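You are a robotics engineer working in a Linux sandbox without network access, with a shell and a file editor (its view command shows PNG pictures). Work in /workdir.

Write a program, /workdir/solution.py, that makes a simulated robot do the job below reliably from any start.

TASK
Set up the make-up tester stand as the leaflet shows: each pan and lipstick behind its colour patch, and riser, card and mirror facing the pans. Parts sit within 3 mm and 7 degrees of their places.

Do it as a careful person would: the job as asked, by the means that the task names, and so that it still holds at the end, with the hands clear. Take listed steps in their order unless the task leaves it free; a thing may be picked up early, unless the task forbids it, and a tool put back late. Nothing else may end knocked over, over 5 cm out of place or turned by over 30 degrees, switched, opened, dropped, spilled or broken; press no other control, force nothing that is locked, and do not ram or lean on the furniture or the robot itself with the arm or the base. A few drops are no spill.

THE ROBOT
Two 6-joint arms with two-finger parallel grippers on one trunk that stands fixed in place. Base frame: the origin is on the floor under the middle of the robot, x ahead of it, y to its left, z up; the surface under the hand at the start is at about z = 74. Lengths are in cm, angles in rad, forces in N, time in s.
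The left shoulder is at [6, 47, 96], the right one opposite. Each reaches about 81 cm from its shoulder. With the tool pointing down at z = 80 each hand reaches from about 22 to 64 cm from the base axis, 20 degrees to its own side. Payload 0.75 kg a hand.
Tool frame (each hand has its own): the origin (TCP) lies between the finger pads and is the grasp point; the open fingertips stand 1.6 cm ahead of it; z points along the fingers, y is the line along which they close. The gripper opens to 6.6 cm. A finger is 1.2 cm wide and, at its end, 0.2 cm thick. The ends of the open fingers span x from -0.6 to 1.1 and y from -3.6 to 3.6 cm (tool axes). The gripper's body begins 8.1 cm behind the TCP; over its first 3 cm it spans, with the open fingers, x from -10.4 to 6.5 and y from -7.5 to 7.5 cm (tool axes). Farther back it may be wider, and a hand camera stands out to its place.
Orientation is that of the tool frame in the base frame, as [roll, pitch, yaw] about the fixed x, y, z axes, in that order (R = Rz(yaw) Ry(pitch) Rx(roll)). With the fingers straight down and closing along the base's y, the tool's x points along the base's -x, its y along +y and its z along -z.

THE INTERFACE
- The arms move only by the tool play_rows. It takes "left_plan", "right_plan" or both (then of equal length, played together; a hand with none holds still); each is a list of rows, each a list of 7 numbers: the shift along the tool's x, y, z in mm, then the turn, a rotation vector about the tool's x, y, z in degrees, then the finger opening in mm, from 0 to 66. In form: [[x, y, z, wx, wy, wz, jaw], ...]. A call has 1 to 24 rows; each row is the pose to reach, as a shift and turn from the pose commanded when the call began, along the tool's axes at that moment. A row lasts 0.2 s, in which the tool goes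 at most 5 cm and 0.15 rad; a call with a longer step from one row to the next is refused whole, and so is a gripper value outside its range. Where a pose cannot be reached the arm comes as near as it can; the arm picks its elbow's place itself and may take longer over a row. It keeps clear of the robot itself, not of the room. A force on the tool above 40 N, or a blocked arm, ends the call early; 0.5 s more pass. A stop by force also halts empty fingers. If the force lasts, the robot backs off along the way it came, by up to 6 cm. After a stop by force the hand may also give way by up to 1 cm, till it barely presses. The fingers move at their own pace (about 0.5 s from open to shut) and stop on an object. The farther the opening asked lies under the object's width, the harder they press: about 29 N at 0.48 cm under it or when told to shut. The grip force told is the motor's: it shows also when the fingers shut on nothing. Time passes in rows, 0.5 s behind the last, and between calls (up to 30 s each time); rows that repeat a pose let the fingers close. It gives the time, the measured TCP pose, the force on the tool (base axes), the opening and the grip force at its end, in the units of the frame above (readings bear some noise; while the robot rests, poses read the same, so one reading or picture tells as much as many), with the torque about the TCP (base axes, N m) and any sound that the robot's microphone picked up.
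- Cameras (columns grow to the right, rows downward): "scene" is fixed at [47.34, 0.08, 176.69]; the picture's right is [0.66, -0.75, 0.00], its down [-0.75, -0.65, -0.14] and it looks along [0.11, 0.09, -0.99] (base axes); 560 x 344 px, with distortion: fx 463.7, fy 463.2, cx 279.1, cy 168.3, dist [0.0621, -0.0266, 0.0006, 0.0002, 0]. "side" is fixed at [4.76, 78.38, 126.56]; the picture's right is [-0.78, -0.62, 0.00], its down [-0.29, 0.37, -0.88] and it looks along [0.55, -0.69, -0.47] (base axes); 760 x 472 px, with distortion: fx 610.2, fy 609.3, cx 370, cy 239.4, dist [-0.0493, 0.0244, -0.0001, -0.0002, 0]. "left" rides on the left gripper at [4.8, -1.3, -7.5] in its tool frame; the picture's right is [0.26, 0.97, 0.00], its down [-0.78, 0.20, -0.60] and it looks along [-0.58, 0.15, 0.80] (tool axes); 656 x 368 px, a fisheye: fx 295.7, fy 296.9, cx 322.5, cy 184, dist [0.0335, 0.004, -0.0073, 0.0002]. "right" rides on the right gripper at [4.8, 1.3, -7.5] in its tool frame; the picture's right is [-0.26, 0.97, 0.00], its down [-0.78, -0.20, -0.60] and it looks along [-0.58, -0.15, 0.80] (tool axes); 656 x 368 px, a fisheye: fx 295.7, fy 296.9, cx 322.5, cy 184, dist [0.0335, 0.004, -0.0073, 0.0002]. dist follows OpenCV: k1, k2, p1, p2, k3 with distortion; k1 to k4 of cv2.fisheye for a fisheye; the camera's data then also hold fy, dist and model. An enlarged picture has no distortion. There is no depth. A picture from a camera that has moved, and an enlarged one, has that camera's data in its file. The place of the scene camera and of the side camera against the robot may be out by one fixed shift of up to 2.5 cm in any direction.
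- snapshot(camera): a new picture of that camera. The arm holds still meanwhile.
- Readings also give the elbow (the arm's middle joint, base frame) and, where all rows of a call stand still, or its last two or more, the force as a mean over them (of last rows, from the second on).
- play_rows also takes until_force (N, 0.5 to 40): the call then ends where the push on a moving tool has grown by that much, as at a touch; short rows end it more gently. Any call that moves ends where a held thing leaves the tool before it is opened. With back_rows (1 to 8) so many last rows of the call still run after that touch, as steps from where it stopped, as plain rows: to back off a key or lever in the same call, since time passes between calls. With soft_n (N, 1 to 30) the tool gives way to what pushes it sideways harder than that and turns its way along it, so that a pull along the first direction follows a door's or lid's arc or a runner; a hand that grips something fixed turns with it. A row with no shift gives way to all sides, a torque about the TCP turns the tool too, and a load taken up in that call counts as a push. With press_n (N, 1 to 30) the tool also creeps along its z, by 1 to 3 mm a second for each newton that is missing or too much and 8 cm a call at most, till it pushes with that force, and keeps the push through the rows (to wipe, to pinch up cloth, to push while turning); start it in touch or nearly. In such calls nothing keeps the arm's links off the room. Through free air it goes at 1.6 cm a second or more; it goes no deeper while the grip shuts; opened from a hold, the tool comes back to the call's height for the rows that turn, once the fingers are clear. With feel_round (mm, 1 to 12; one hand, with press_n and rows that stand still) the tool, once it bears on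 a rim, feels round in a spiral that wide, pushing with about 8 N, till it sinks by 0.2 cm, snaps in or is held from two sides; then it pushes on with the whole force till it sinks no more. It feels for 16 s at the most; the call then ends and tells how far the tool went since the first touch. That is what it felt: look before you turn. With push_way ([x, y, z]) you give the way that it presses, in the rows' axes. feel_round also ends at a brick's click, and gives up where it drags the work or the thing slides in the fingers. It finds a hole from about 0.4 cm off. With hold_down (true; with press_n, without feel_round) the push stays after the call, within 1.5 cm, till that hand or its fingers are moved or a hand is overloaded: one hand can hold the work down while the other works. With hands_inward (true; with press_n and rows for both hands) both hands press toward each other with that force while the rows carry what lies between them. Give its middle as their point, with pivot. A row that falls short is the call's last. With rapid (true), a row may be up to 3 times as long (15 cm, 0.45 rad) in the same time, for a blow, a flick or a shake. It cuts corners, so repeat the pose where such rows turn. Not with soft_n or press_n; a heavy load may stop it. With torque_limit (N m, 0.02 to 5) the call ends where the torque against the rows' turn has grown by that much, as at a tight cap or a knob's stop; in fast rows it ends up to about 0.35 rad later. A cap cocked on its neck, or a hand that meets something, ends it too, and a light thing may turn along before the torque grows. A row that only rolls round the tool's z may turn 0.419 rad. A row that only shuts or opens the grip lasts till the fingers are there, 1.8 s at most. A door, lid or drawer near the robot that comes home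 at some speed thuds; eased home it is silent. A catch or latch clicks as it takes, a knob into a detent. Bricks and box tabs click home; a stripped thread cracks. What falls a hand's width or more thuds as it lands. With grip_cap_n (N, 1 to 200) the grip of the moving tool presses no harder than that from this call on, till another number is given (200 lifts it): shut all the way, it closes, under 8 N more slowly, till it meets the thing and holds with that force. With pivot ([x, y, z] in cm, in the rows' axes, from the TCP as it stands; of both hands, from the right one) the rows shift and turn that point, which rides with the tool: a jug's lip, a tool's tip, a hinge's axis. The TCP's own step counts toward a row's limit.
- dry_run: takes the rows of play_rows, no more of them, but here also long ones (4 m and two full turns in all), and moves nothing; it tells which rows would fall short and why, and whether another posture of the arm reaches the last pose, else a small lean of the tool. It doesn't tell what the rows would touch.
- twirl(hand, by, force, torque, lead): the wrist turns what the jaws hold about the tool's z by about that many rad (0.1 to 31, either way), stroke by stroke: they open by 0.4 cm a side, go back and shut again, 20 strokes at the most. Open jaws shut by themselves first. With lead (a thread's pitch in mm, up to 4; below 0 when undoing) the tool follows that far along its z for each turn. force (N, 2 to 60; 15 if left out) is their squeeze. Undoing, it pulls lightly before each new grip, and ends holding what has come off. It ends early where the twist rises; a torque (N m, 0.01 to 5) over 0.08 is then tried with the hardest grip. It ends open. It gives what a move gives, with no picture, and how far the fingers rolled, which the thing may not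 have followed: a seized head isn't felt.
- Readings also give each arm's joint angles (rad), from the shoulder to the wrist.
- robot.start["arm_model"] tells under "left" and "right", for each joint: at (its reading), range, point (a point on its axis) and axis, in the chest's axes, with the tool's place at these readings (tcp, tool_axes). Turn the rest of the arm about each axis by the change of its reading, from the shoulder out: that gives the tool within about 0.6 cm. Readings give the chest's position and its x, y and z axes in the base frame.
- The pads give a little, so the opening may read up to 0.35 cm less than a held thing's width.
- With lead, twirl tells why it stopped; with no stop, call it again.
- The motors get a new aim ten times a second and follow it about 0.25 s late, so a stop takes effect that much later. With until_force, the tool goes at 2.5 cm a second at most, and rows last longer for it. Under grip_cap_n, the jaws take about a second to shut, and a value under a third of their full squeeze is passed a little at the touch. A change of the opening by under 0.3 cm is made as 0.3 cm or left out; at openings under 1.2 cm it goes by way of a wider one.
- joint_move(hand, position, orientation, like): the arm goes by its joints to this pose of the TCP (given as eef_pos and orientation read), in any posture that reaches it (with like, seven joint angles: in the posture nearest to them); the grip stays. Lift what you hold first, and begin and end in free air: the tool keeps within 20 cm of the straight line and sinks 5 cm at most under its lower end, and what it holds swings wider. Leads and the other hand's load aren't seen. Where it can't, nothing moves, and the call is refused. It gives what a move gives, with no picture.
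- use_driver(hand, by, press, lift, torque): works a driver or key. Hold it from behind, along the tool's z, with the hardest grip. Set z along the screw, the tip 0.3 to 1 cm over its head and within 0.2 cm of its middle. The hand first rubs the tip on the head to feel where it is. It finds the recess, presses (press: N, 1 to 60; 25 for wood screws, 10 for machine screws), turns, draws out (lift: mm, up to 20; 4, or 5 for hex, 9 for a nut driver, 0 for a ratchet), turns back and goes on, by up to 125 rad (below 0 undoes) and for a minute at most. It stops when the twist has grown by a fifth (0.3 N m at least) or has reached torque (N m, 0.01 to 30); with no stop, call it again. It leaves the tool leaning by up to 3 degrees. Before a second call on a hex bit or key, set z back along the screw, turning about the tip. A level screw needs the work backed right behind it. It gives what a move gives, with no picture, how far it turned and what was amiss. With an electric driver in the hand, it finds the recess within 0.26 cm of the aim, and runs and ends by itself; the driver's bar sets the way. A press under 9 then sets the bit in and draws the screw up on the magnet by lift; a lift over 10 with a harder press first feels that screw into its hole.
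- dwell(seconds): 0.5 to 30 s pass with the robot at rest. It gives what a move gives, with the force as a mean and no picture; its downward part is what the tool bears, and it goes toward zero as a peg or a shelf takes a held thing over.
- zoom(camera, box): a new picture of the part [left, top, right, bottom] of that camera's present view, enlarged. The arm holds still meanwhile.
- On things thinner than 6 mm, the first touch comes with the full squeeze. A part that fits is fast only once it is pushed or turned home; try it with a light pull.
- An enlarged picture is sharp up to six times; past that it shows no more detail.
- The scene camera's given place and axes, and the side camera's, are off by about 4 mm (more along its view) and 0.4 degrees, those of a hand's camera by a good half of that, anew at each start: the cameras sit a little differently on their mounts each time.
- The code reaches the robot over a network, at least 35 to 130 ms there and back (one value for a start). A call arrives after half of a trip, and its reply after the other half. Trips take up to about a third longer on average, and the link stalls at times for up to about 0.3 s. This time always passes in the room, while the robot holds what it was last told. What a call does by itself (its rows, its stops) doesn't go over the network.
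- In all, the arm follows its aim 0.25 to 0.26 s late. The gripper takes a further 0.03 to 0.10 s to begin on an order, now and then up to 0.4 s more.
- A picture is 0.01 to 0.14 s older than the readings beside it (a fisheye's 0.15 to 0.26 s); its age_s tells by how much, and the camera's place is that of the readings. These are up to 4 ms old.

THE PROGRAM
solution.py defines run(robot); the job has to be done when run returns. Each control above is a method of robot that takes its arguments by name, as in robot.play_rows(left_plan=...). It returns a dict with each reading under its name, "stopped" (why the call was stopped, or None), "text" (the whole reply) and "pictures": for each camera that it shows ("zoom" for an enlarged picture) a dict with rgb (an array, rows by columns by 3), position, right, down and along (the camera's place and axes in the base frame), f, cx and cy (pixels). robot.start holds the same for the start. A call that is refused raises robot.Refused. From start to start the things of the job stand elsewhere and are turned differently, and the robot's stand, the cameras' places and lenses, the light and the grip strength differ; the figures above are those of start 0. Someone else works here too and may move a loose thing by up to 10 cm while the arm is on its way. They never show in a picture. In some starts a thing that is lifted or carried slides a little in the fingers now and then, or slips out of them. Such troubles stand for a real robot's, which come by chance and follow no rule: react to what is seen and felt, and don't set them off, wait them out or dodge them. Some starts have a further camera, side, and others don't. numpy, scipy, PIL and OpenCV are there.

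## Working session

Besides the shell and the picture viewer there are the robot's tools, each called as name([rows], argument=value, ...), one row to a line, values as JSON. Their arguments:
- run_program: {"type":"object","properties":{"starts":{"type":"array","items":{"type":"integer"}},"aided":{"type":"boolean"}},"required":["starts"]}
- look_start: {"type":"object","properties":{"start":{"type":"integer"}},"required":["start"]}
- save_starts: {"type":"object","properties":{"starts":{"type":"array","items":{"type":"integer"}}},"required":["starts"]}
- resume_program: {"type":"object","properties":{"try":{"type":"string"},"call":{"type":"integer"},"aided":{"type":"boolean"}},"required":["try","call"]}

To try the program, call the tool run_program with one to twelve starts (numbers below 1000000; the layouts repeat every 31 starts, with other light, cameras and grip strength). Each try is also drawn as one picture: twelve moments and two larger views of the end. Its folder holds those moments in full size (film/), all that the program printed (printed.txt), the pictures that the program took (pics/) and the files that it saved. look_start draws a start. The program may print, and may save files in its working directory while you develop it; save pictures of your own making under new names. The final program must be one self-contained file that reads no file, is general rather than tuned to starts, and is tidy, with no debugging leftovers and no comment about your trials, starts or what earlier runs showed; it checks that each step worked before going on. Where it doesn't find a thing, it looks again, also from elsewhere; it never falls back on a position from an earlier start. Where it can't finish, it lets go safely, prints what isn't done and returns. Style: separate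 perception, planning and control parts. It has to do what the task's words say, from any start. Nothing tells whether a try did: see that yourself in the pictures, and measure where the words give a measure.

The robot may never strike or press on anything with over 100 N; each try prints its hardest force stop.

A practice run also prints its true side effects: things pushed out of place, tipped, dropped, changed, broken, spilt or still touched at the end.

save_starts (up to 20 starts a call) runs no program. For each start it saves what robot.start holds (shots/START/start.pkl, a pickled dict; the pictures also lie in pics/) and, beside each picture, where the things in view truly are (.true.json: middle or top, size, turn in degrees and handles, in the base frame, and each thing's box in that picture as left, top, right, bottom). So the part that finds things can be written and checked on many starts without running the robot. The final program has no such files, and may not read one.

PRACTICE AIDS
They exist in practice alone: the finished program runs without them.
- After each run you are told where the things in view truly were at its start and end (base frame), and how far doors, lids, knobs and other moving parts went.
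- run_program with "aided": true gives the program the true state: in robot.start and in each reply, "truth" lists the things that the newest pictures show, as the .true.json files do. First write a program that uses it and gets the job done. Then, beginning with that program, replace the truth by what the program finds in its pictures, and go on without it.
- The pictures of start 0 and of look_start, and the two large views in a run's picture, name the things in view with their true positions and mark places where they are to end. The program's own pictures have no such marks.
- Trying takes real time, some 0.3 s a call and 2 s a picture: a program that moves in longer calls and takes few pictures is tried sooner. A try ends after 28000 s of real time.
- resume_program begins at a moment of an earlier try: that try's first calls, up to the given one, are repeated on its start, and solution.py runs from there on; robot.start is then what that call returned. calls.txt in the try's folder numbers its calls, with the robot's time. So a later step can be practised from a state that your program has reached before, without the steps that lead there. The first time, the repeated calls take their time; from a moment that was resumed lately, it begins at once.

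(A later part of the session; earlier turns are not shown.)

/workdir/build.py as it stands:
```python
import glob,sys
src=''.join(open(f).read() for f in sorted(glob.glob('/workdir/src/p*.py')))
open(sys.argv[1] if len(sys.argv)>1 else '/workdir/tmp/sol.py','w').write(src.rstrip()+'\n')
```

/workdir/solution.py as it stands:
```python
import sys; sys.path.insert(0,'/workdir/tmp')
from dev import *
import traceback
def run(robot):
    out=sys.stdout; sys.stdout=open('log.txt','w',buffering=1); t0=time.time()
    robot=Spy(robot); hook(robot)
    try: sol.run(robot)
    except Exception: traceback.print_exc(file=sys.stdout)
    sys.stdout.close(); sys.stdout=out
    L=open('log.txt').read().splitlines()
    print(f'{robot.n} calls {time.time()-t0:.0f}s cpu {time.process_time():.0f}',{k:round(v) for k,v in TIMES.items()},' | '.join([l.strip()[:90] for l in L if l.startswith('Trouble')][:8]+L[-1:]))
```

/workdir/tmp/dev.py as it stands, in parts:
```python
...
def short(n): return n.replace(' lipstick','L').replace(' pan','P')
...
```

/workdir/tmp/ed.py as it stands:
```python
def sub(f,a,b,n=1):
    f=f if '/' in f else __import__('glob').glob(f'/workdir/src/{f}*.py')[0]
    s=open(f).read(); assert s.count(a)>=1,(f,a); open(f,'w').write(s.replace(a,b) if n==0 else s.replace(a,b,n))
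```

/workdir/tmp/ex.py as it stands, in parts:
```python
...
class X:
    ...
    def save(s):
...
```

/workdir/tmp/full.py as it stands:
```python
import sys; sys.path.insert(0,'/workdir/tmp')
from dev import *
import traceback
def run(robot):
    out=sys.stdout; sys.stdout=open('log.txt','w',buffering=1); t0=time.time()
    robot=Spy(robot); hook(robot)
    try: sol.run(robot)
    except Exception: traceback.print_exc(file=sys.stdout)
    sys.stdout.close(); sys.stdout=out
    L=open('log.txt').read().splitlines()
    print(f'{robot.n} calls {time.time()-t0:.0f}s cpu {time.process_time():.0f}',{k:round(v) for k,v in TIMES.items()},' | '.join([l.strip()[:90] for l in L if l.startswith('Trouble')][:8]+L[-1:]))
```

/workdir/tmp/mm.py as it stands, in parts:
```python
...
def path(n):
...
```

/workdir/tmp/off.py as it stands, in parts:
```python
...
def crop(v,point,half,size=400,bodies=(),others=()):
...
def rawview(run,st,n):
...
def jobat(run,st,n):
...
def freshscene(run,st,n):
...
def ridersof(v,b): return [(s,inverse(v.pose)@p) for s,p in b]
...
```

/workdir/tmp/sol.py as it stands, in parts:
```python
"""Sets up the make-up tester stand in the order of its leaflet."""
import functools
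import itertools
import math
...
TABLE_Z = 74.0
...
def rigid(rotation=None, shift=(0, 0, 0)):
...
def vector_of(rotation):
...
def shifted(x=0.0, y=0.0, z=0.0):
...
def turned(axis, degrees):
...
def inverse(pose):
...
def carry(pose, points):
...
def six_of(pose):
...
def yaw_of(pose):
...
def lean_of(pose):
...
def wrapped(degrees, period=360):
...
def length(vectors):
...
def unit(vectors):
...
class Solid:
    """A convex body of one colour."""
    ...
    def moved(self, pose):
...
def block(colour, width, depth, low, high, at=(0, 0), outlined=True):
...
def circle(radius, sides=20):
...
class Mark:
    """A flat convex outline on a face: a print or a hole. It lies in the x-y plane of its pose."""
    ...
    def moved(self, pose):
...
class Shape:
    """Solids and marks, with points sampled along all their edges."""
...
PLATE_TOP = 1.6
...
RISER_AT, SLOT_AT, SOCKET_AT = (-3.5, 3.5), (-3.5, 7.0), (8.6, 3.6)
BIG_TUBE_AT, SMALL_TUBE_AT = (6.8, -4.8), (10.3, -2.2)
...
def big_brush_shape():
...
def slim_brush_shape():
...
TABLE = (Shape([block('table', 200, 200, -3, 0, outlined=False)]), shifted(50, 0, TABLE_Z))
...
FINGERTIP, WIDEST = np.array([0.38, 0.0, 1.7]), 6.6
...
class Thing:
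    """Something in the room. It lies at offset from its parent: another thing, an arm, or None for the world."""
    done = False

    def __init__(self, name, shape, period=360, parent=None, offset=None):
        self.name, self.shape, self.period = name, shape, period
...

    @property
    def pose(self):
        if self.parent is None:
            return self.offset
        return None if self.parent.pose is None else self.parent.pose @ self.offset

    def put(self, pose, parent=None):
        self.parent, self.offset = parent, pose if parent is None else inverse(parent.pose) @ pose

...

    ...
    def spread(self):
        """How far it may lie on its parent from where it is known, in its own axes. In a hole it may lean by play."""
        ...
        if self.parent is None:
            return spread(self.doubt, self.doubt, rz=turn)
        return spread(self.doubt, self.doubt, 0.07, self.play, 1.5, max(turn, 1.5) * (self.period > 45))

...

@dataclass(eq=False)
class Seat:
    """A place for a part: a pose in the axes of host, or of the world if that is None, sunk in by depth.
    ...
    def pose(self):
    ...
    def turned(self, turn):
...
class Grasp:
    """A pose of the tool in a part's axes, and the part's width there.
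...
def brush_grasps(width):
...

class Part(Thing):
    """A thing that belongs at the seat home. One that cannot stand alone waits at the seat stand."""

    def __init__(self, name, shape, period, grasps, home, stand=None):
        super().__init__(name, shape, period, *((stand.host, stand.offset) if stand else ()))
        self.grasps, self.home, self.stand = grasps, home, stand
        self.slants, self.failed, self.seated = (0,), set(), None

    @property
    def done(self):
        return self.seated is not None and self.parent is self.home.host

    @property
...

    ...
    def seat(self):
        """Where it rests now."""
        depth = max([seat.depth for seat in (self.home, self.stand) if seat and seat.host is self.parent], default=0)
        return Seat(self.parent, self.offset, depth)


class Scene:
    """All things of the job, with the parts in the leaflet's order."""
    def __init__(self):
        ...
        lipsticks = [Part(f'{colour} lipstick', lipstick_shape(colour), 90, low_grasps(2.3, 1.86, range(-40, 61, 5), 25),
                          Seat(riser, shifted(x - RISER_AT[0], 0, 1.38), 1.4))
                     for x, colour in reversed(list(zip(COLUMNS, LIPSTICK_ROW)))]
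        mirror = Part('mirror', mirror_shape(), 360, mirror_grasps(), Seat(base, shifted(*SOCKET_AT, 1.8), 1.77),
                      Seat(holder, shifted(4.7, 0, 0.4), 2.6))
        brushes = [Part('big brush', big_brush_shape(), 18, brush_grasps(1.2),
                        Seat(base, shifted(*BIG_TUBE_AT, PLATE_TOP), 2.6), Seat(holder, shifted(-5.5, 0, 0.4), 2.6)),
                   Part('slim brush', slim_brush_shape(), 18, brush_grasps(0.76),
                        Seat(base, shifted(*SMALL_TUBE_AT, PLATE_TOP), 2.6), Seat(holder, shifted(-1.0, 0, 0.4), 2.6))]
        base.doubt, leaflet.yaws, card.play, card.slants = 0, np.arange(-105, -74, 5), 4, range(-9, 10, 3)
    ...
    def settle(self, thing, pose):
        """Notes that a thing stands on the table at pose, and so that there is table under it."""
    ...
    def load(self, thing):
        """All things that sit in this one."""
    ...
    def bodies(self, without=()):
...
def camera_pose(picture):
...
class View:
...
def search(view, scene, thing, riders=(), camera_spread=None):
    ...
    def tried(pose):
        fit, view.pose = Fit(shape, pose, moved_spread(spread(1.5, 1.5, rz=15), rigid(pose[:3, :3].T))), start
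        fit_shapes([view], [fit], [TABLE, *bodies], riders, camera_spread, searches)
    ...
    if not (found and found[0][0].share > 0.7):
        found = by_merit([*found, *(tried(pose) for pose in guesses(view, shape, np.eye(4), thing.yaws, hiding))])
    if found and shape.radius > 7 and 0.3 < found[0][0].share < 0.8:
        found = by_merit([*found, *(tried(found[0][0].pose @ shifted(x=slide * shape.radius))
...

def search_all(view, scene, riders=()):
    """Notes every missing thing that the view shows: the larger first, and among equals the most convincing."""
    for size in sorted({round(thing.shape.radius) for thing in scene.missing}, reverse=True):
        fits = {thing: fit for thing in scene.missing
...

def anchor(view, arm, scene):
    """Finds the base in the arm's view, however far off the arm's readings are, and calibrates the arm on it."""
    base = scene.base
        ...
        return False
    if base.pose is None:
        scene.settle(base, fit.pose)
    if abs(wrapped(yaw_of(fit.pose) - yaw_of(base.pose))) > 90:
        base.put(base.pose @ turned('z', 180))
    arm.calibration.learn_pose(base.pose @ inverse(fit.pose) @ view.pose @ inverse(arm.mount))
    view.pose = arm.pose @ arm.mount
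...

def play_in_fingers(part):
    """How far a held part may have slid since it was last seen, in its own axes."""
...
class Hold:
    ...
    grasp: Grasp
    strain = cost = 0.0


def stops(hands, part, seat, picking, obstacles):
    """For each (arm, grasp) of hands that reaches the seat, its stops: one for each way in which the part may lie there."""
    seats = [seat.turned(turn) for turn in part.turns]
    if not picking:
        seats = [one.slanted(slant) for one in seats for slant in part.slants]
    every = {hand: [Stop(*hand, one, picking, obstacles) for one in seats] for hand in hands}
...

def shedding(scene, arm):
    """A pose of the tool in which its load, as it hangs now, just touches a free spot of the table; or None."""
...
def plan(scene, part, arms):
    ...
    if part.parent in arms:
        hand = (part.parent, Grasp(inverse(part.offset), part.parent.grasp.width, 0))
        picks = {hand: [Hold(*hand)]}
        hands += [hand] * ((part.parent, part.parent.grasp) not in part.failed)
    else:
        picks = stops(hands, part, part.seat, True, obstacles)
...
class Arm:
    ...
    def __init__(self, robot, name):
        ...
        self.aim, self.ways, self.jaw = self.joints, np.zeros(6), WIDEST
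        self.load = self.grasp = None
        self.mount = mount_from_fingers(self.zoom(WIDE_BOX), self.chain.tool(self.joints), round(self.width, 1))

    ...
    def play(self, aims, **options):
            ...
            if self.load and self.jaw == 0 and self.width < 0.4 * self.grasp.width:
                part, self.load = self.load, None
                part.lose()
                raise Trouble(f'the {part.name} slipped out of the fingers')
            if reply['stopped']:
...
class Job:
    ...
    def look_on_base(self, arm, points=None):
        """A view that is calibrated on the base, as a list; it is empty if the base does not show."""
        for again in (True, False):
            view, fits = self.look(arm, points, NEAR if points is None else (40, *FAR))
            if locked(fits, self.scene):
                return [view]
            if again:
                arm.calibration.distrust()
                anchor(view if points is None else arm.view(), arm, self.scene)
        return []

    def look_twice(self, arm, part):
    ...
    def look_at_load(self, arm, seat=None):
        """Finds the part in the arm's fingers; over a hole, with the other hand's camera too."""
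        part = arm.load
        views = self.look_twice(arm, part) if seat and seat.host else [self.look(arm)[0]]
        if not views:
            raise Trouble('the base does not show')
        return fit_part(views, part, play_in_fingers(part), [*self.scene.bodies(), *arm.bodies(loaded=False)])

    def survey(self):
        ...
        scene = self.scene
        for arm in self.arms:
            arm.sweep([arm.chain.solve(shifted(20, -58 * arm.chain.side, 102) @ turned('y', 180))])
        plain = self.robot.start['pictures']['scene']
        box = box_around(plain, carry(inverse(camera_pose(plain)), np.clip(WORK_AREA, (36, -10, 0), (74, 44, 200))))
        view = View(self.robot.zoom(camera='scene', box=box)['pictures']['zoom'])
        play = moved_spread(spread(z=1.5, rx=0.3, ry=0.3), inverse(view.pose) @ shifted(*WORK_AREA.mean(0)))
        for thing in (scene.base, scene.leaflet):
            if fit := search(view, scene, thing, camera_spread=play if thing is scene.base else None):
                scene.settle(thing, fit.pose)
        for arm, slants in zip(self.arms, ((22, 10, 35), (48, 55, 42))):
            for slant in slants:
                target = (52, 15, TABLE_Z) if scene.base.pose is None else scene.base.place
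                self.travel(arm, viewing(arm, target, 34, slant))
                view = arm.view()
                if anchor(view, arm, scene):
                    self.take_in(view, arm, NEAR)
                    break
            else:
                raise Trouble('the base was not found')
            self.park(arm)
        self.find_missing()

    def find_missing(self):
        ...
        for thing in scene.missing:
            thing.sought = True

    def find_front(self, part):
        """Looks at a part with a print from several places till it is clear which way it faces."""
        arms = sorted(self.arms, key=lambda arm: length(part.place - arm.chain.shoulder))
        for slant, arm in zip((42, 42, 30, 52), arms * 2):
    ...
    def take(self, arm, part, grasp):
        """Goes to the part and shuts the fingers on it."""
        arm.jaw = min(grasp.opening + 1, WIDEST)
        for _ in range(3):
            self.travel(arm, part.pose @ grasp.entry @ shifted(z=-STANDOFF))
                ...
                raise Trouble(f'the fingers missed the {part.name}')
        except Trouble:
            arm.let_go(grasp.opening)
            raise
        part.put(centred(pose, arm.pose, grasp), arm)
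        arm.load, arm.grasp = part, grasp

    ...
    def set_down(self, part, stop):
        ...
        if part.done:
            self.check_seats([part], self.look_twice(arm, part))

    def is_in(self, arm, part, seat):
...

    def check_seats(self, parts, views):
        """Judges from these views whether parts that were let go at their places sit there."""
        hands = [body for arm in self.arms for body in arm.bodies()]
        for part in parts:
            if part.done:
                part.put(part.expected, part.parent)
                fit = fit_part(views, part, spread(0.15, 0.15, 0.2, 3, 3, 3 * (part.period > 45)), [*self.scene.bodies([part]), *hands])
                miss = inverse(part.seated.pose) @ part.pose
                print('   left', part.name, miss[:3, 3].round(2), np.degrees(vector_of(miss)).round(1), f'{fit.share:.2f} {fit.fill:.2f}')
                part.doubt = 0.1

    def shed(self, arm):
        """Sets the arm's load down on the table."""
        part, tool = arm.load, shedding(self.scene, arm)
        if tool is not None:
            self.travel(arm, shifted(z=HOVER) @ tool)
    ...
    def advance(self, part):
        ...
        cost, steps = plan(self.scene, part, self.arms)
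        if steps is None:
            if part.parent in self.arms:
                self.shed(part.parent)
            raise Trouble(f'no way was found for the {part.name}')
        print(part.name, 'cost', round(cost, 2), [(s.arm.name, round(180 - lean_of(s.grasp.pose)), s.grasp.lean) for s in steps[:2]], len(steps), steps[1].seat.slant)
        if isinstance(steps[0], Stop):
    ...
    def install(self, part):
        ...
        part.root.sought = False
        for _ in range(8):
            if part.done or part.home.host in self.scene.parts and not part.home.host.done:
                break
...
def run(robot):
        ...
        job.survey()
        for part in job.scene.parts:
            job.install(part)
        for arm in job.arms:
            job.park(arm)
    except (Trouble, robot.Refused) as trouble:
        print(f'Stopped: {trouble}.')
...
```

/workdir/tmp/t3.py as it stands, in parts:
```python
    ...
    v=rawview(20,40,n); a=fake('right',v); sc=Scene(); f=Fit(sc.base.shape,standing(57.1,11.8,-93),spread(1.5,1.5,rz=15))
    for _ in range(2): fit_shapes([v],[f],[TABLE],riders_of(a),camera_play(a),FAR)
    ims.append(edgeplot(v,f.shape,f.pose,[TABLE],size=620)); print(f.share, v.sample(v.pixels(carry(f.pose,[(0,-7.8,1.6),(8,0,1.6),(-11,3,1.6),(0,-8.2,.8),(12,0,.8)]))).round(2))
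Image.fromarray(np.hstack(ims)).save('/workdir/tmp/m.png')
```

```bash
cd /workdir && cat > tmp/t7.py <<'EOF'
from off import *
import glob
ims=[]
for st in (2,3,25,36,39,40,41,42,44,45,46):
    d=f'/workdir/runs/020_start{st}'
    L=load(d+'/looks.pkl'); cams={r['n']:r['cam'] for r in L if 'cam' in r}; best=None
    for r in L:
        if r.get('part')=='mirror':
            for n in r['ns']:
                if n in cams:
                    e=carry(inverse(r['pose']),cams[n][:3,3])-(0,0,9.9); c=unit(e)[1]
                    if best is None or c>best[0]: best=(c,n,r['pose'])
    if best and best[0]>0.15:
        v=rawview(20,st,best[1]); v.pose=cams[best[1]]; print(st,best[:2])
        ims.append(crop(v,carry(best[2],(0,0,9.9)),110,240))
Image.fromarray(np.hstack(ims[:6])).save('tmp/m.png')
EOF
cd /workdir && PYTHONPATH=tmp python3 tmp/t7.py
```

```text
Traceback (most recent call last):
  File "/workdir/tmp/t7.py", line 1, in <module>
    from off import *
  File "/workdir/tmp/off.py", line 1, in <module>
    from dev import *
  File "/workdir/tmp/dev.py", line 1, in <module>
    from dbg import *
  File "/workdir/tmp/dbg.py", line 3, in <module>
    from sol import *
  File "/workdir/tmp/sol.py", line 7, in <module>
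    import cv2
ModuleNotFoundError: No module named 'cv2'
```

```bash
cd /workdir && echo $PYTHONPATH; python3 tmp/t7.py
```

```text
25 (np.float64(0.9894549453831365), 445)
```

View /workdir/tmp/m.png

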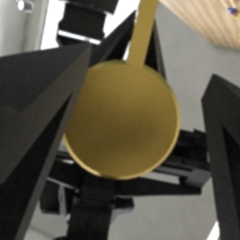

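```bash
cd /workdir && cat > tmp/t7.py <<'EOF'
from off import *
import glob
ims=[]
for st in (2,3,25,36,39,41,42,44,45,46,47):
    d=f'/workdir/runs/020_start{st}'
    job=jobat(20,st,60) if st!=40 else None
    m=[t for t in job.scene.things if t.name=='mirror'][0]
    if m.pose is None: continue
    cams=load(d+'/cams.pkl'); c=[(n,p) for n,p in cams if p['position'][2]>150]
    for n,p in c[:1]:
        v=rawview(20,st,n); e=carry(inverse(m.pose),v.pose[:3,3]); print(st,n,unit(e).round(2), v.pixels(m.pose[None,:3,3]).round(),v.size)
    for cam in ('scene','side'):
        p=job.robot.start['pictures'].get(cam)
        if p is None: continue
        P=camera_pose(p); e=unit(carry(inverse(m.pose),P[:3,3])-(0,0,9.9)); q=carry(inverse(P),carry(m.pose,(0,0,9.9))); u=(q[:2]/q[2]*p['f']+(p['cx'],p['cy'])).astype(int)
        print('   ',cam,e.round(2),u)
        if e[1]>0.12 and 20<u[0]<p['rgb'].shape[1]-20 and 20<u[1]<p['rgb'].shape[0]-20:
            ims.append(cv2.resize(p['rgb'][u[1]-20:u[1]+20,u[0]-20:u[0]+20],(200,200),interpolation=cv2.INTER_CUBIC))
if ims: Image.fromarray(np.hstack(ims[:6])).save('tmp/m.png')
EOF
python3 tmp/t7.py; grep -n "card'" tmp/src_ctx5/p20* | head; ls runs/020_start25/pics | head -3
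```

```text
2 6 [-0.12 -0.03  0.99] [[146. 290.]] [560 344]
    scene [-0.14 -0.03  0.99] [258 250]
    side [-0.88 -0.45  0.18] [464 208]
3 6 [ 0.08 -0.03  1.  ] [[253. 364.]] [560 344]
    scene [ 0.09 -0.03  1.  ] [293 265]
    side [ 0.67 -0.61  0.42] [496 352]
25 6 [-0.21 -0.28  0.94] [[522. 274.]] [560 344]
    scene [-0.23 -0.31  0.92] [419 175]
    side [-0.88 -0.33  0.34] [420 148]
36 6 [-0.12  0.06  0.99] [[212. 289.]] [560 344]
    scene [-0.13  0.06  0.99] [242 263]
    side [-0.93 -0.22  0.29] [354 202]
39 6 [-0.55 -0.06  0.83] [[196.  25.]] [560 344]
    scene [-0.59 -0.06  0.8 ] [198  78]
    side [-0.84 -0.42  0.34] [383 136]
41 6 [-0.24  0.09  0.97] [[ 87. 125.]] [560 344]
    scene [-0.27  0.1   0.96] [181 206]
    side [ 0.67 -0.54  0.51] [502 335]
42 6 [-0.39 -0.29  0.87] [[380.  21.]] [560 344]
    scene [-0.41 -0.31  0.86] [276  79]
    side [-0.82 -0.52  0.24] [370 171]
44 6 [-0.02 -0.35  0.94] [[455. 298.]] [560 344]
    scene [-0.03 -0.37  0.93] [375 201]
    side [-0.93 -0.23  0.27] [357 177]
45 6 [-0.26  0.13  0.96] [[128. 106.]] [560 344]
    scene [-0.28  0.15  0.95] [172 178]
    side [-0.95 -0.23  0.23] [401 196]
46 6 [-0.14  0.09  0.99] [[ 44. 206.]] [560 344]
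    scene [-0.15  0.1   0.98] [196 221]
    side [ 0.45 -0.79  0.42] [455 318]
47 6 [-0.25 -0.05  0.97] [[441.  46.]] [560 344]
    scene [-0.28 -0.05  0.96] [360 102]
    side [ 0.41 -0.72  0.56] [502 327]
47:    prints = [('card', corners)]
58:             for colour, yaw in (('glass', 0), ('card', 180))]
000_left.json
000_left.png
000_right.json
```

```bash
cd /workdir && grep -h "^Trouble\|STOPPED" runs/020_*/log.txt runs/019_*/log.txt 2>/dev/null | cut -c1-150 | sed 's/STOPPED [0-9]*/STOPPED/' | sort | uniq -c | sort -rn | head -40; for f in runs/020_*; do echo -n "$(basename $f): "; grep "^Trouble.*not where" $f/log.txt | cut -c14-40 | tr '\n' ';'; echo; done
```

```text
     17 Trouble: the card or its place was not found.
      9 Trouble: no way was found for the mirror.
      8 Trouble: the card has slid in the fingers.
      8 Trouble: no way was found for the rose lipstick.
      5 Trouble: the rose lipstick did not go in.
      5 Trouble: the mirror or its place was not found.
      4 Trouble: the red lipstick did not go in.
      3 Trouble: the mirror has slid in the fingers.
      3 Trouble: the card is not where it was.
      2 Trouble: the mirror is not where it was.
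      2 Trouble: the fingers missed the slim brush.
      2 Trouble: the fingers missed the mirror.
      2 Trouble: the fingers missed the card.
      2 Trouble: the card did not go in.
      2 Trouble: no way was found for the card.
      1 Trouble: the riser or its place was not found.
      1 Trouble: the riser has slid in the fingers.
      1 Trouble: the left arm was stopped: stopped in row 5 (left hand): the force on the tool passed its limit at 40 N (the readings are from after the stop)
      1 Trouble: the grey pan did not go in.
      1 Trouble: the gold pan is not where it was.
      1   STOPPED stopped in row 5 (left hand): the force on the tool passed its limit at 40 N (the readings are from after the stop); the commanded pose 
020_start2: 
020_start25: 
020_start3: card is not where it was.;
020_start36: 
020_start39: 
020_start40: 
020_start41: gold pan is not where it wa;
020_start42: mirror is not where it was.;mirror is not where it was.;
020_start44: 
020_start45: 
020_start46: 
020_start47: 
```

```bash
cd /workdir && cat > tmp/sl.py <<'EOF'
from off import *
import glob,sys,re
run=int(sys.argv[1])
for d in sorted(glob.glob(f'/workdir/runs/{run:03d}_*')):
    out=[];cur=None
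    for l in open(d+'/log.txt'):
        if l.startswith('=='): cur=l[3:].split(' call')[0]; k=0
        m=re.match(r'  part (\[.*?\]) (\S+) \[(.*?)\] \[(.*?)\]',l)
        if m:
            s=np.array(m[3].split(),float); r=np.array(m[4].split(),float); k+=1
            if length(s)>0.55 or length(r)>7: out.append(f'{short(cur)}#{k}:{length(s):.1f}cm/{length(r):.0f}d')
    print(d[-7:],' '.join(out)[:400])
EOF
python3 tmp/sl.py 20
```

```text
_start2 card#4:0.6cm/2d
start25 mirror#2:0.7cm/1d mirror#6:0.9cm/2d slim brush#2:0.8cm/2d
_start3 card#1:1.4cm/4d card#3:0.9cm/3d card#4:0.9cm/6d card#5:0.8cm/10d card#6:0.6cm/2d card#7:0.6cm/1d card#8:0.6cm/0d card#10:0.7cm/3d card#12:1.4cm/1d card#13:1.1cm/2d
start36 card#7:0.9cm/3d mirror#5:0.7cm/2d
start39 card#2:0.7cm/2d card#5:0.7cm/2d mirror#2:0.6cm/1d
start40 
start41 mirror#2:0.7cm/1d
start42 card#4:0.9cm/1d card#5:0.6cm/1d card#7:0.7cm/3d card#10:0.8cm/4d card#13:0.7cm/2d card#16:0.6cm/6d card#17:1.0cm/1d
start44 card#5:1.9cm/1d card#7:0.6cm/2d card#8:0.7cm/1d card#10:0.6cm/2d card#13:1.0cm/2d card#14:0.8cm/3d card#15:0.6cm/3d card#18:1.7cm/8d card#19:1.4cm/6d card#23:0.6cm/4d card#26:0.8cm/5d slim brush#1:0.7cm/2d
start45 riser#1:0.7cm/2d card#4:0.8cm/4d mirror#5:0.6cm/1d slim brush#1:0.6cm/1d
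start46 greyP#1:0.7cm/0d
start47 card#6:0.6cm/1d
```

```bash
cd /workdir && grep -l "lipstick did not go in\|missed the slim" runs/020_*/log.txt; awk '/^== grey pan/,/^== riser/' runs/020_start46/log.txt | grep -v "look" | cut -c1-110 | head -50; awk '/^== riser/,/^== card/' runs/020_start45/log.txt | cut -c1-110 | head -14
```

```text
runs/020_start25/log.txt
runs/020_start44/log.txt
== grey pan call 195
grey pan cost 0.74 [('left', 15, 0.0), ('left', 15, 0.0)] 2 0
  part [207, 208] 0.63/1.00/230 [-0.48 -0.09  0.5 ] [-0.3 -0.2  0.3]
  part [212, 213] 0.57/1.00/257 [-0.03 -0.03  0.02] [-0.2  0.4  0.1]
   miss [ 0.01 -0.05  0.83] [-0.3  0.4  0.1]
   sunk [0 0] [0.16 0.03 0.46]
   sunk [-0.2  -0.07] [ 0.21 -0.02  0.41]
   sunk [-0.42 -0.19] [ 0.15 -0.06  0.33]
   sunk [-0.18 -0.23] [ 0.18 -0.06  0.22]
   sunk [-0.08 -0.07] [ 0.17 -0.04  0.15]
  part [221, 222] 0.75/0.97/211 [ 0.22 -0.07  0.18] [-0.3 -0.   0.1]
   left grey pan [ 0.22 -0.07  0.18] [0.1 0.4 0. ] 0.75 0.97
== riser call 222
== riser call 230
  look 233 l 0.11cm 0.2d base:0.8/0.9/660 2.8s
riser cost 0.33 [('left', 10, 0.0), ('left', 10, 0.0)] 2 0
  look 235 l 0.08cm 0.2d base:0.9/0.9/407 1.2s
  look 237 l 0.04cm 0.1d base:0.9/0.7/198 2.8s
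  look 242 l 0.15cm 0.4d base:0.9/0.7/144 2.0s
  look 243 r 0.03cm 0.1d base:0.8/0.8/337 1.3s
  part [242, 243] 0.52/0.95/330 [-0.64  0.01 -0.25] [ 0.5  2.1 -0.1]
Trouble: the riser has slid in the fingers.
riser cost 0.31 [('left', 12, 0.0), ('left', 12, 0.0)] 2 0
  look 245 l 0.11cm 0.3d base:0.8/0.7/147 mirror:0.4/0.5/103 1.2s
  look 246 r 0.05cm 0.0d base:0.8/0.9/348 1.6s
  part [245, 246] 0.63/0.96/333 [0.2  0.04 0.21] [ 0.2 -1.4  0.3]
  look 250 l 0.02cm 0.1d base:0.8/0.7/143 mirror:0.4/0.6/41 1.8s
```

```bash
cd /workdir && cp -r src tmp/src_ctx6 && cat > tmp/e1.py <<'EOF'
import sys; sys.path.insert(0,'/workdir/tmp')
from ed import sub
# mirror
sub('p20',"""    marks = [Mark(colour, 'brass', circle(2.6, 32), turned('z', yaw) @ shifted(0, -0.33, 9.9) @ turned('x', 90))
             for colour, yaw in (('glass', 0), ('card', 180))]
    return Shape([block('brass', 0.8, 0.8, 0, 7.05), Solid('brass', disc)], marks, step=0.15)""",
"""    glass = Mark('glass', 'brass', circle(2.6, 32), shifted(0, -0.33, 9.9) @ turned('x', 90))
    return Shape([block('brass', 0.8, 0.8, 0, 7.05), Solid('brass', disc)], [glass], step=0.15)""")
# meeting
sub('p50',"""        for back in (0, STANDOFF / 2):
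""","""        for back, gape in ((0, 0), (0, 2), (STANDOFF / 2, 2)):
""")
sub('p50',"moving.grasp.width + 2, (0.5, 2.5))","moving.grasp.width + gape, (0.5, 2.5))")
sub('p50',"return cost / 2 + costs.min()","return cost / 3 + costs.min()")
sub('p50',"free_spots(scene, obstacles, remoteness), 12)","free_spots(scene, obstacles, remoteness), 80)")
EOF
python3 tmp/e1.py && python3 build.py && cat > tmp/t8.py <<'EOF'
from t5 import *
import t5,sys
np.set_printoptions(suppress=True,linewidth=150,precision=2)
for st,name in ((25,'rose lipstick'),(25,'mirror'),(47,'mirror'),(42,'mirror'),(3,'mirror'),(25,'slim brush'),(25,'big brush')):
    job,sc,part=rejob(20,st,name); t=time.time(); cost,steps=plan(sc,part,job.arms)
    print(st,name,round(cost,2),f'{time.time()-t:.0f}s',steps and [(s.arm.name,round(180-lean_of(s.grasp.pose)),carry(s.grasp.pose,FINGERTIP).round(1)) for s in steps[:2]],steps and len(steps),steps and steps[1].seat.pose[:3,3])
EOF
python3 tmp/t8.py; awk '/^== slim brush/,/^xx/' runs/020_start25/log.txt | cut -c1-150 | head -30
```

```text
25 rose lipstick 4.0 6s [('right', 25, array([0. , 0. , 2.5])), ('right', 25, array([0. , 0. , 2.5]))] 2 [36.5 -3.5 74. ]
25 mirror 2.01 1s [('right', 42, array([0., 0., 6.])), ('left', 56, array([0., 0., 4.]))] 3 [43.66 20.02 75.8 ]
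47 mirror 3.06 1s [('right', 60, array([ 0.7, -0. , 10.3])), ('left', 63, array([0., 0., 5.]))] 3 [61.08  1.88 75.8 ]
42 mirror 0.39 0s [('right', 42, array([0., 0., 5.])), ('right', 42, array([0., 0., 5.]))] 2 [51.25  4.56 75.8 ]
3 mirror 2.5 1s [('right', 45, array([ 0.6,  0. , 10.5])), ('left', 63, array([0., 0., 6.]))] 3 [58.32  7.64 75.8 ]
25 slim brush 1.94 0s [('left', 54, array([0. , 0. , 7.3])), ('left', 54, array([0. , 0. , 7.3]))] 2 [49.4  21.91 75.6 ]
25 big brush 1.18 0s [('left', 42, array([0., 0., 6.])), ('left', 42, array([0., 0., 6.]))] 2 [52.11 18.49 75.6 ]
== slim brush call 537
slim brush cost 1.92 [('right', 42, 0.0), ('left', 60, 0.0)] 3 0
  look 540 r 0.00cm 0.0d base:0.3/0.8/195 1.0s
  found 540  2.6s
  look 542 r 0.07cm 0.5d base:0.3/1.0/133 0.9s
  found 542  1.4s
  look 547 r 0.13cm 0.3d base:0.8/0.8/527 1.2s
  found 547  5.9s
  part [547] 0.89/0.89/125 [0.13 0.03 0.  ] [ 0.3 -1.  -0. ]
  look 549 l 0.08cm 0.1d roseL:0.1/0.2/205 0.3s
  found 549  2.1s
  part [549] 0.84/0.97/199 [ 0.02 -0.03  0.8 ] [ 0.2 -1.5 -0. ]
  look 551 l 0.01cm 0.1d  0.2s
  found 551  2.2s
  part [551] 0.83/0.97/199 [ 0.02 -0.01  0.15] [ 0.1 -0.3 -0. ]
  look 553 l 0.01cm 0.0d  0.0s
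  found 553  2.0s
  part [553] 0.87/0.98/213 [-0.04  0.05  0.11] [ 0.2  0.1 -0.1]
Trouble: the fingers missed the slim brush.
  look 560 r 0.12cm 0.3d base:0.6/0.6/116 1.6s
  found 560 roseL(36.2,-14.8,32) 4.7s
slim brush cost 1.6 [('right', 43, 0.0), ('left', 60, 0.0)] 3 0
  look 562 r 0.56cm 0.4d base:0.7/0.8/518 1.1s
  found 562  4.5s
  part [562] 0.75/0.89/109 [-0.01  0.01 -0.12] [-0.3  1.1 -0. ]
  look 564 l 0.04cm 0.1d roseL:0.1/0.3/206 0.1s
  found 564  2.2s
  part [564] 0.82/0.98/196 [ 0.01 -0.25 -0.14] [ 0.1 -0.1 -0. ]
  look 566 l 0.02cm 0.1d  0.1s
  found 566  2.1s
```

```bash
cd /workdir && cat > tmp/e2.py <<'EOF'
import sys; sys.path.insert(0,'/workdir/tmp')
from ed import sub
# things
sub('p25','''    done = False

    def __init__''','''    done, seats, fallen = False, (), None

    def __init__''')
sub('p25','''            return spread(self.doubt, self.doubt, rz=turn)
''','''            return level_spread(self.pose, self.doubt, turn)
''')
sub('p25','''    @property
    def turns(self):''','''    @property
    def rests(self):
        """Each attitude in which it may be on the table, with the yaws to try; one that was lost may have fallen."""
        toppled = self.fallen is not None and self.lost_at is not None
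        return [(np.eye(4), self.yaws), *[(self.fallen, np.arange(0, 360, 8))] * toppled]

    @property
    def turns(self):''')
sub('p25','''class Part(Thing):
    """A thing that belongs at the seat home. One that cannot stand alone waits at the seat stand."""

    def __init__(self, name, shape, period, grasps, home, stand=None):
        super().__init__(name, shape, period, *((stand.host, stand.offset) if stand else ()))
        self.grasps, self.home, self.stand = grasps, home, stand
''','''def lying(height, lean=90):
    """The attitude of a part that has fallen on its back."""
    return shifted(z=height) @ turned('x', -lean)


class Part(Thing):
    """A thing that belongs at the seat home. One that cannot stand alone waits at the seat stand."""

    def __init__(self, name, shape, period, grasps, home, stand=None, fallen=None):
        super().__init__(name, shape, period, *((stand.host, stand.offset) if stand else ()))
        self.grasps, self.home, self.stand, self.fallen = grasps, home, stand, fallen
        self.seats = [seat for seat in (home, stand) if seat]
''')
sub('p25',"for seat in (self.home, self.stand) if seat and seat.host is self.parent]","for seat in self.seats if seat.host is self.parent]")
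sub('p25',"Seat(riser, shifted(x - RISER_AT[0], 0, 1.38), 1.4))","Seat(riser, shifted(x - RISER_AT[0], 0, 1.38), 1.4), fallen=lying(0.93))")
sub('p25',"Seat(holder, shifted(4.7, 0, 0.4), 2.6))","Seat(holder, shifted(4.7, 0, 0.4), 2.6), lying(0.4))")
sub('p25',"""        brushes = [Part('big brush', big_brush_shape(), 18, brush_grasps(1.2),
                        Seat(base, shifted(*BIG_TUBE_AT, PLATE_TOP), 2.6), Seat(holder, shifted(-5.5, 0, 0.4), 2.6)),
                   Part('slim brush', slim_brush_shape(), 18, brush_grasps(0.76),
                        Seat(base, shifted(*SMALL_TUBE_AT, PLATE_TOP), 2.6), Seat(holder, shifted(-1.0, 0, 0.4), 2.6))]""",
"""        brushes = [Part('big brush', big_brush_shape(), 18, brush_grasps(1.2), Seat(base, shifted(*BIG_TUBE_AT, PLATE_TOP), 2.6),
                        Seat(holder, shifted(-5.5, 0, 0.4), 2.6), lying(0.6, 86.7)),
                   Part('slim brush', slim_brush_shape(), 18, brush_grasps(0.76), Seat(base, shifted(*SMALL_TUBE_AT, PLATE_TOP), 2.6),
                        Seat(holder, shifted(-1.0, 0, 0.4), 2.6), lying(0.38))]""")
# vision
sub('p30','''@dataclass(eq=False)
class Fit:''','''def level_spread(pose, shift, turn):
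    """The spread, in its own axes, of a thing at pose that may slide and turn on the table."""
    return moved_spread(spread(shift, shift, rz=turn), rigid(pose[:3, :3].T))


@dataclass(eq=False)
class Fit:''')
sub('p35',"moved_spread(spread(1.5, 1.5, rz=15), rigid(pose[:3, :3].T))","level_spread(pose, 1.5, 15)")
sub('p35',"for pose in guesses(view, shape, np.eye(4), thing.yaws, hiding))])","for rest in thing.rests for pose in guesses(view, shape, *rest, hiding))])")
sub('p35',"if found and shape.radius > 7 and","if found and shape.radius > 7 and")
sub('p35','''def search_all(view, scene, riders=()):
    """Notes every missing thing that the view shows: the larger first, and among equals the most convincing."""
''','''def search_seats(view, scene, thing, riders):
    """Notes a lost thing if the view shows it at one of its seats."""
    for seat in thing.seats:
        if seat.host.pose is not None and thing.lost_at is not None:
            fit = Fit(thing.shape, seat.pose, spread(0.3, 0.3, 0.3, 3, 3, 3))
            fit_shapes([view], [fit], [TABLE, *scene.bodies([thing])], riders, searches=NEAR)
            if fit.convincing and fit.in_view:
                thing.put(fit.pose, seat.host)


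def search_all(view, scene, riders=()):
    """Notes every missing thing that the view shows: the larger first, and among equals the most convincing."""
    for thing in scene.missing:
        search_seats(view, scene, thing, riders)
''')
sub('p25','''        self.slants, self.failed, self.seated = (0,), set(), None
''','''        self.slants, self.failed, self.seated = (0,), set(), None

    def lose(self):
        super().lose()
        self.seated = None
''')
# base moved
sub('p38','''def anchor(view, arm, scene):
    """Finds the base in the arm's view, however far off the arm's readings are, and calibrates the arm on it."""''',
'''def anchor(view, arm, scene):
    """Finds the base in the arm's view and calibrates the arm on it; if the arm is calibrated, the base may have been moved."""''')
sub('p38','''    if base.pose is None:
        scene.settle(base, fit.pose)
    if abs(wrapped(yaw_of(fit.pose) - yaw_of(base.pose))) > 90:
        base.put(base.pose @ turned('z', 180))
''','''    if base.pose is None or arm.anchored and length(six_of(inverse(base.pose) @ fit.pose) * (1, 1, 1, 20, 20, 20)) > 2.5:
        scene.settle(base, fit.pose)
    elif arm.anchored:
        arm.calibration.distrust()
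    elif abs(wrapped(yaw_of(fit.pose) - yaw_of(base.pose))) > 90:
        base.put(base.pose @ turned('z', 180))
    arm.anchored = True
''')
sub('p60',"self.load = self.grasp = None\n","self.load, self.grasp, self.anchored = None, None, False\n")
sub('p60','''                part, self.load = self.load, None
                part.lose()
''','''                part = self.load
                part.lose()
                self.let_go(self.grasp.opening)
''')
# planning
sub('p50','''def shedding(scene, arm):''','''def return_leg(scene, arm):
    """The stop at which the arm can put its load back into the stand that it came from; or None."""
    part, hold = arm.load, Hold.of(arm)
    if part.stand is None or part.stand.host.pose is None:
        return None
    places = stops([(arm, hold.grasp)], part, part.stand, False, Obstacles(room_bodies(scene, [part])))
    steps = direct_leg({(arm, hold.grasp): [hold]}, places)[1]
    return steps and steps[1]


def shedding(scene, arm):''')
sub('p50','''    strain = cost = 0.0


def stops''','''    strain = cost = 0.0

    @classmethod
    def of(cls, arm):
        return cls(arm, Grasp(inverse(arm.load.offset), arm.grasp.width, 0))


def stops''')
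sub('p50','''        hand = (part.parent, Grasp(inverse(part.offset), part.parent.grasp.width, 0))
        picks = {hand: [Hold(*hand)]}
        hands += [hand] * ((part.parent, part.parent.grasp) not in part.failed)
''','''        hold = Hold.of(part.parent)
        picks = {(hold.arm, hold.grasp): [hold]}
        hands += list(picks) * ((hold.arm, hold.arm.grasp) not in part.failed)
''')
# job
sub('p70','''        for again in (True, False):
            view, fits = self.look(arm, points, NEAR if points is None else (40, *FAR))
            if locked(fits, self.scene):
                return [view]
            if again:
                arm.calibration.distrust()
                anchor(view if points is None else arm.view(), arm, self.scene)
        return []
''','''        known = self.scene.base.pose
        for again in (True, False):
            view, fits = self.look(arm, points, NEAR if points is None else (40, *FAR))
            if locked(fits, self.scene):
                return [view]
            if again and not anchor(view if points is None else arm.view(), arm, self.scene):
                arm.calibration.distrust()
            if self.scene.base.pose is not known:
                raise Trouble('the base has been moved')
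        return []
''')
sub('p70','''        """Finds the part in the arm's fingers; over a hole, with the other hand's camera too."""
        part = arm.load
        views = self.look_twice(arm, part) if seat and seat.host else [self.look(arm)[0]]
        if not views:
            raise Trouble('the base does not show')
''','''        """Finds the part in the arm's fingers; over the base, with the other hand's camera too."""
        part, over_base = arm.load, seat and seat.host and seat.host.root is self.scene.base
        views = self.look_twice(arm, part) if over_base else [self.look(arm)[0]]
        if not views:
            self.park(arm)
            self.find_base(self.other(arm))
            raise Trouble('the base did not show')
''')
sub('p70','''        for arm, slants in zip(self.arms, ((22, 10, 35), (48, 55, 42))):
            for slant in slants:
                target = (52, 15, TABLE_Z) if scene.base.pose is None else scene.base.place
                self.travel(arm, viewing(arm, target, 34, slant))
                view = arm.view()
                if anchor(view, arm, scene):
                    self.take_in(view, arm, NEAR)
                    break
            else:
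                raise Trouble('the base was not found')
            self.park(arm)
        self.find_missing()
''','''        for arm in self.arms:
            self.find_base(arm)
        self.find_missing()

    def find_base(self, arm):
        """Goes to see the whole base, from several places if need be, and calibrates the arm on it."""
        base = self.scene.base
        for slant in (22, 10, 35) if arm.name == 'left' else (48, 55, 42):
            self.travel(arm, viewing(arm, (52, 15, TABLE_Z) if base.pose is None else base.place, 34, slant))
            view = arm.view()
            if anchor(view, arm, self.scene):
                self.take_in(view, arm, NEAR)
                self.park(arm)
                return
        raise Trouble('the base was not found')
''')
sub('p70','''            thing.sought = True

''','''            thing.sought = True
            for part in scene.load(thing):
                part.lose()

''')
sub('p70','''        arm.jaw = min(grasp.opening + 1, WIDEST)
''','''        part.failed.add((arm, grasp))
        arm.jaw = min(grasp.opening + 1, WIDEST)
''')
sub('p70','''        part.put(centred(pose, arm.pose, grasp), arm)
''','''        part.failed.remove((arm, grasp))
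        part.put(centred(pose, arm.pose, grasp), arm)
''')
sub('p70','''        except Trouble:
            arm.straight(shifted(z=seat.depth + HOVER) @ arm.pose)
            raise
''','''        except Trouble:
            if arm.load and part.pose[2, 3] < seat.pose[2, 3] + seat.depth + HOVER:
                arm.straight(shifted(z=seat.depth + HOVER) @ arm.pose)
            raise
''')
sub('p70','''    def check_seats(self, parts, views):
        """Judges from these views whether parts that were let go at their places sit there."""
        hands = [body for arm in self.arms for body in arm.bodies()]
        for part in parts:
            if part.done:
                part.put(part.expected, part.parent)
                fit = fit_part(views, part, spread(0.15, 0.15, 0.2, 3, 3, 3 * (part.period > 45)), [*self.scene.bodies([part]), *hands])
                miss = inverse(part.seated.pose) @ part.pose
                print('   left', part.name, miss[:3, 3].round(2), np.degrees(vector_of(miss)).round(1), f'{fit.share:.2f} {fit.fill:.2f}')
                part.doubt = 0.1

    def shed(self, arm):
        """Sets the arm's load down on the table."""
        part, tool = arm.load, shedding(self.scene, arm)
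''','''    def inspect(self):
        """Looks at the whole stand with both hands and checks every part on it."""
        base, views = self.scene.base, []
        for arm, slant in zip(self.arms, (25, 48)):
            self.park(self.other(arm))
            self.travel(arm, viewing(arm, base.place, 32, slant))
            views += self.look_on_base(arm, carry(base.pose, base.shape.points + (0, 0, 3)))
            self.park(arm)
        for part in self.scene.parts:
            check_seat(views, self.scene, part, [])

    def shed(self, arm):
        """Puts the arm's load back into its stand or, failing that, down on the table."""
        part = arm.load
        with contextlib.suppress(Trouble):
            if stop := return_leg(self.scene, arm):
                self.set_down(part, stop)
        if arm.load is None:
            return
        tool = shedding(self.scene, arm)
''')
sub('p70','''            self.check_seats([part], self.look_twice(arm, part))
''','''            check_seat(self.look_twice(arm, part), self.scene, part, [*arm.bodies(), *self.other(arm).bodies()])
''')
sub('p00',"import functools\n","import contextlib\nimport functools\n")
sub('p38','''def play_in_fingers(part):''','''def check_seat(views, scene, part, others):
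    """Judges from these views whether a part that was let go at its place sits there; if not, it counts as not done."""
    if not (part.done and views):
        return
    part.put(part.expected, part.parent)
    fit = fit_part(views, part, spread(0.15, 0.15, 0.2, 3, 3, 3 * (part.period > 45)), [*scene.bodies([part]), *others])
    miss, part.doubt = inverse(part.seated.pose) @ part.pose, 0.1
    print('   left', part.name, miss[:3, 3].round(2), np.degrees(vector_of(miss)).round(1), f'{fit.share:.2f} {fit.fill:.2f}')
    if fit.gone and fit.in_view:
        part.lose()
    elif fit.convincing and (length(miss[:2, 3]) > 0.5 or miss[2, 3] > 0.4 or length(vector_of(miss)) > math.radians(9)):
        part.seated = None


def play_in_fingers(part):''')
sub('p70','''        if steps is None:
            if part.parent in self.arms:
                self.shed(part.parent)
''','''        if steps is None:
            if part.parent in self.arms and not part.failed:
                self.shed(part.parent)
            part.failed.clear()
''')
sub('p70',"        for _ in range(8):\n","        for _ in range(10):\n")
sub('p70','''        for part in job.scene.parts:
            job.install(part)
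        for arm in job.arms:
            job.park(arm)
''','''        for _ in range(2):
            for part in job.scene.parts:
                job.install(part)
            job.inspect()
            if all(part.done for part in job.scene.parts):
                break
''')
EOF
python3 tmp/e2.py && python3 build.py && python3 -c "import sys; sys.path.insert(0,'tmp'); import sol; s=sol.Scene(); print(len(s.things))"; grep -h "   left" runs/020_*/log.txt | python3 -c "
import sys,re,numpy as np,collections
D=collections.defaultdict(list)
for l in sys.stdin:
    m=re.match(r'   left (.*?) \[(.*?)\] \[(.*?)\] (\S+) (\S+)',l); s=np.array(m[2].split(),float); r=np.array(m[3].split(),float)
    D[m[1].split()[-1]].append((np.hypot(*s[:2]),s[2],np.linalg.norm(r),float(m[4]),float(m[5])))
for k,v in D.items(): v=np.array(v); print(k,len(v),'max',v.max(0).round(2),'min',v.min(0).round(2), 'p90',np.percentile(v,90,axis=0).round(2))"
```

```text
21
pan 88 max [0.37 0.18 5.93 0.98 1.  ] min [ 0.01 -0.24  0.2   0.4   0.56] p90 [0.16 0.11 2.57 0.91 0.96]
riser 11 max [0.2  0.02 4.13 0.77 0.96] min [ 0.   -0.18  0.3   0.41  0.78] p90 [0.12 0.01 1.53 0.77 0.95]
card 10 max [0.28 0.22 4.06 0.81 0.99] min [ 0.03 -0.4   0.28  0.44  0.73] p90 [0.26 0.18 4.01 0.79 0.97]
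lipstick 41 max [ 0.12 -0.    5.26  0.84  0.9 ] min [ 0.   -0.13  0.    0.32  0.29] p90 [ 0.09 -0.02  1.72  0.77  0.84]
mirror 9 max [0.14 0.05 3.13 0.9  0.93] min [ 0.01 -0.09  0.45  0.49  0.7 ] p90 [0.12 0.03 2.9  0.76 0.91]
brush 22 max [0.2  0.08 2.44 0.89 0.98] min [ 0.01 -0.01  0.1   0.59  0.78] p90 [0.15 0.07 1.41 0.84 0.98]
```

```bash
cd /workdir && cat > tmp/e3.py <<'EOF'
import sys; sys.path.insert(0,'/workdir/tmp')
from ed import sub
sub('p25',"    done, seats, fallen = False, (), None\n","    done, strayed, seats, fallen = False, False, (), None\n")
sub('p25',"self.lost_at, self.parent, self.offset, self.sought = self.place, None, None, False","self.lost_at, self.parent, self.offset = self.place, None, None\n        self.strayed, self.sought = True, False")
sub('p25',"toppled = self.fallen is not None and self.lost_at is not None","toppled = self.strayed and self.fallen is not None")
sub('p35',"seat.host.pose is not None and thing.lost_at is not None","thing.strayed and seat.host.pose is not None")
sub('p38',"(1, 1, 1, 20, 20, 20)) > 2.5","(1, 1, 1, 20, 20, 20)) > 3.5")
EOF
python3 tmp/e3.py; grep -n "thing.lose()\|\.lose()" src/*.py; python3 build.py; cp tmp/full.py solution.py
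```

```text
src/p25_things.py:159:        super().lose()
src/p38_look.py:73:                thing.lose()
src/p38_look.py:114:        part.lose()
src/p60_control.py:80:                part.lose()
src/p70_job.py:117:                part.lose()
src/p70_job.py:137:                loose.lose()
src/p70_job.py:280:        part.lose()
```

```bash
cd /workdir && cat > tmp/e3.py <<'EOF'
import sys; sys.path.insert(0,'/workdir/tmp')
from ed import sub
sub('p25',"self.lost_at, self.parent, self.offset = self.place, None, None\n        self.strayed, self.sought = True, False","self.strayed, self.sought = self.strayed or self.confirmed or self.parent is not None, False\n        self.lost_at, self.parent, self.offset = self.place, None, None")
EOF
python3 tmp/e3.py; python3 build.py; cat > tmp/t9.py <<'EOF'
from off import *
worst={}
for st in (2,3,36,39,41,42,45,46):
    sc=freshscene(20,st,50)
    for k,(r,v,b) in enumerate(views(f'/workdir/runs/020_start{st}')):
        if r['n']>45: break
        for p in sc.parts[:9]:
            fit=Fit(p.shape,p.home.pose,spread(.3,.3,.3,3,3,3)); fit_shapes([v],[fit],[TABLE,*sc.bodies([p])],ridersof(v,b),searches=NEAR)
            if fit.in_view and fit.seen>=40: worst[p.name]=max(worst.get(p.name,(0,)),(round(min(fit.share/.56,fit.fill/.55),2),round(fit.share,2),round(fit.fill,2),st,r['n']))
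print(worst)
EOF
python3 tmp/t9.py
```

```text
{'green pan': (np.float64(1.7), np.float64(0.95), np.float64(0.95), 36, 43), 'blue pan': (np.float64(0.1), np.float64(0.17), np.float64(0.05), 45, 40), 'purple pan': (np.float64(0.33), np.float64(0.19), np.float64(0.3), 2, 36), 'pink pan': (np.float64(0.51), np.float64(0.61), np.float64(0.28), 2, 24), 'brown pan': (np.float64(0.07), np.float64(0.18), np.float64(0.04), 41, 16), 'orange pan': (np.float64(0.06), np.float64(0.16), np.float64(0.03), 36, 24), 'gold pan': (np.float64(0.06), np.float64(0.2), np.float64(0.03), 36, 16), 'grey pan': (np.float64(0.82), np.float64(0.66), np.float64(0.45), 39, 27), 'riser': (np.float64(0.18), np.float64(0.1), np.float64(0.13), 39, 27)}
```

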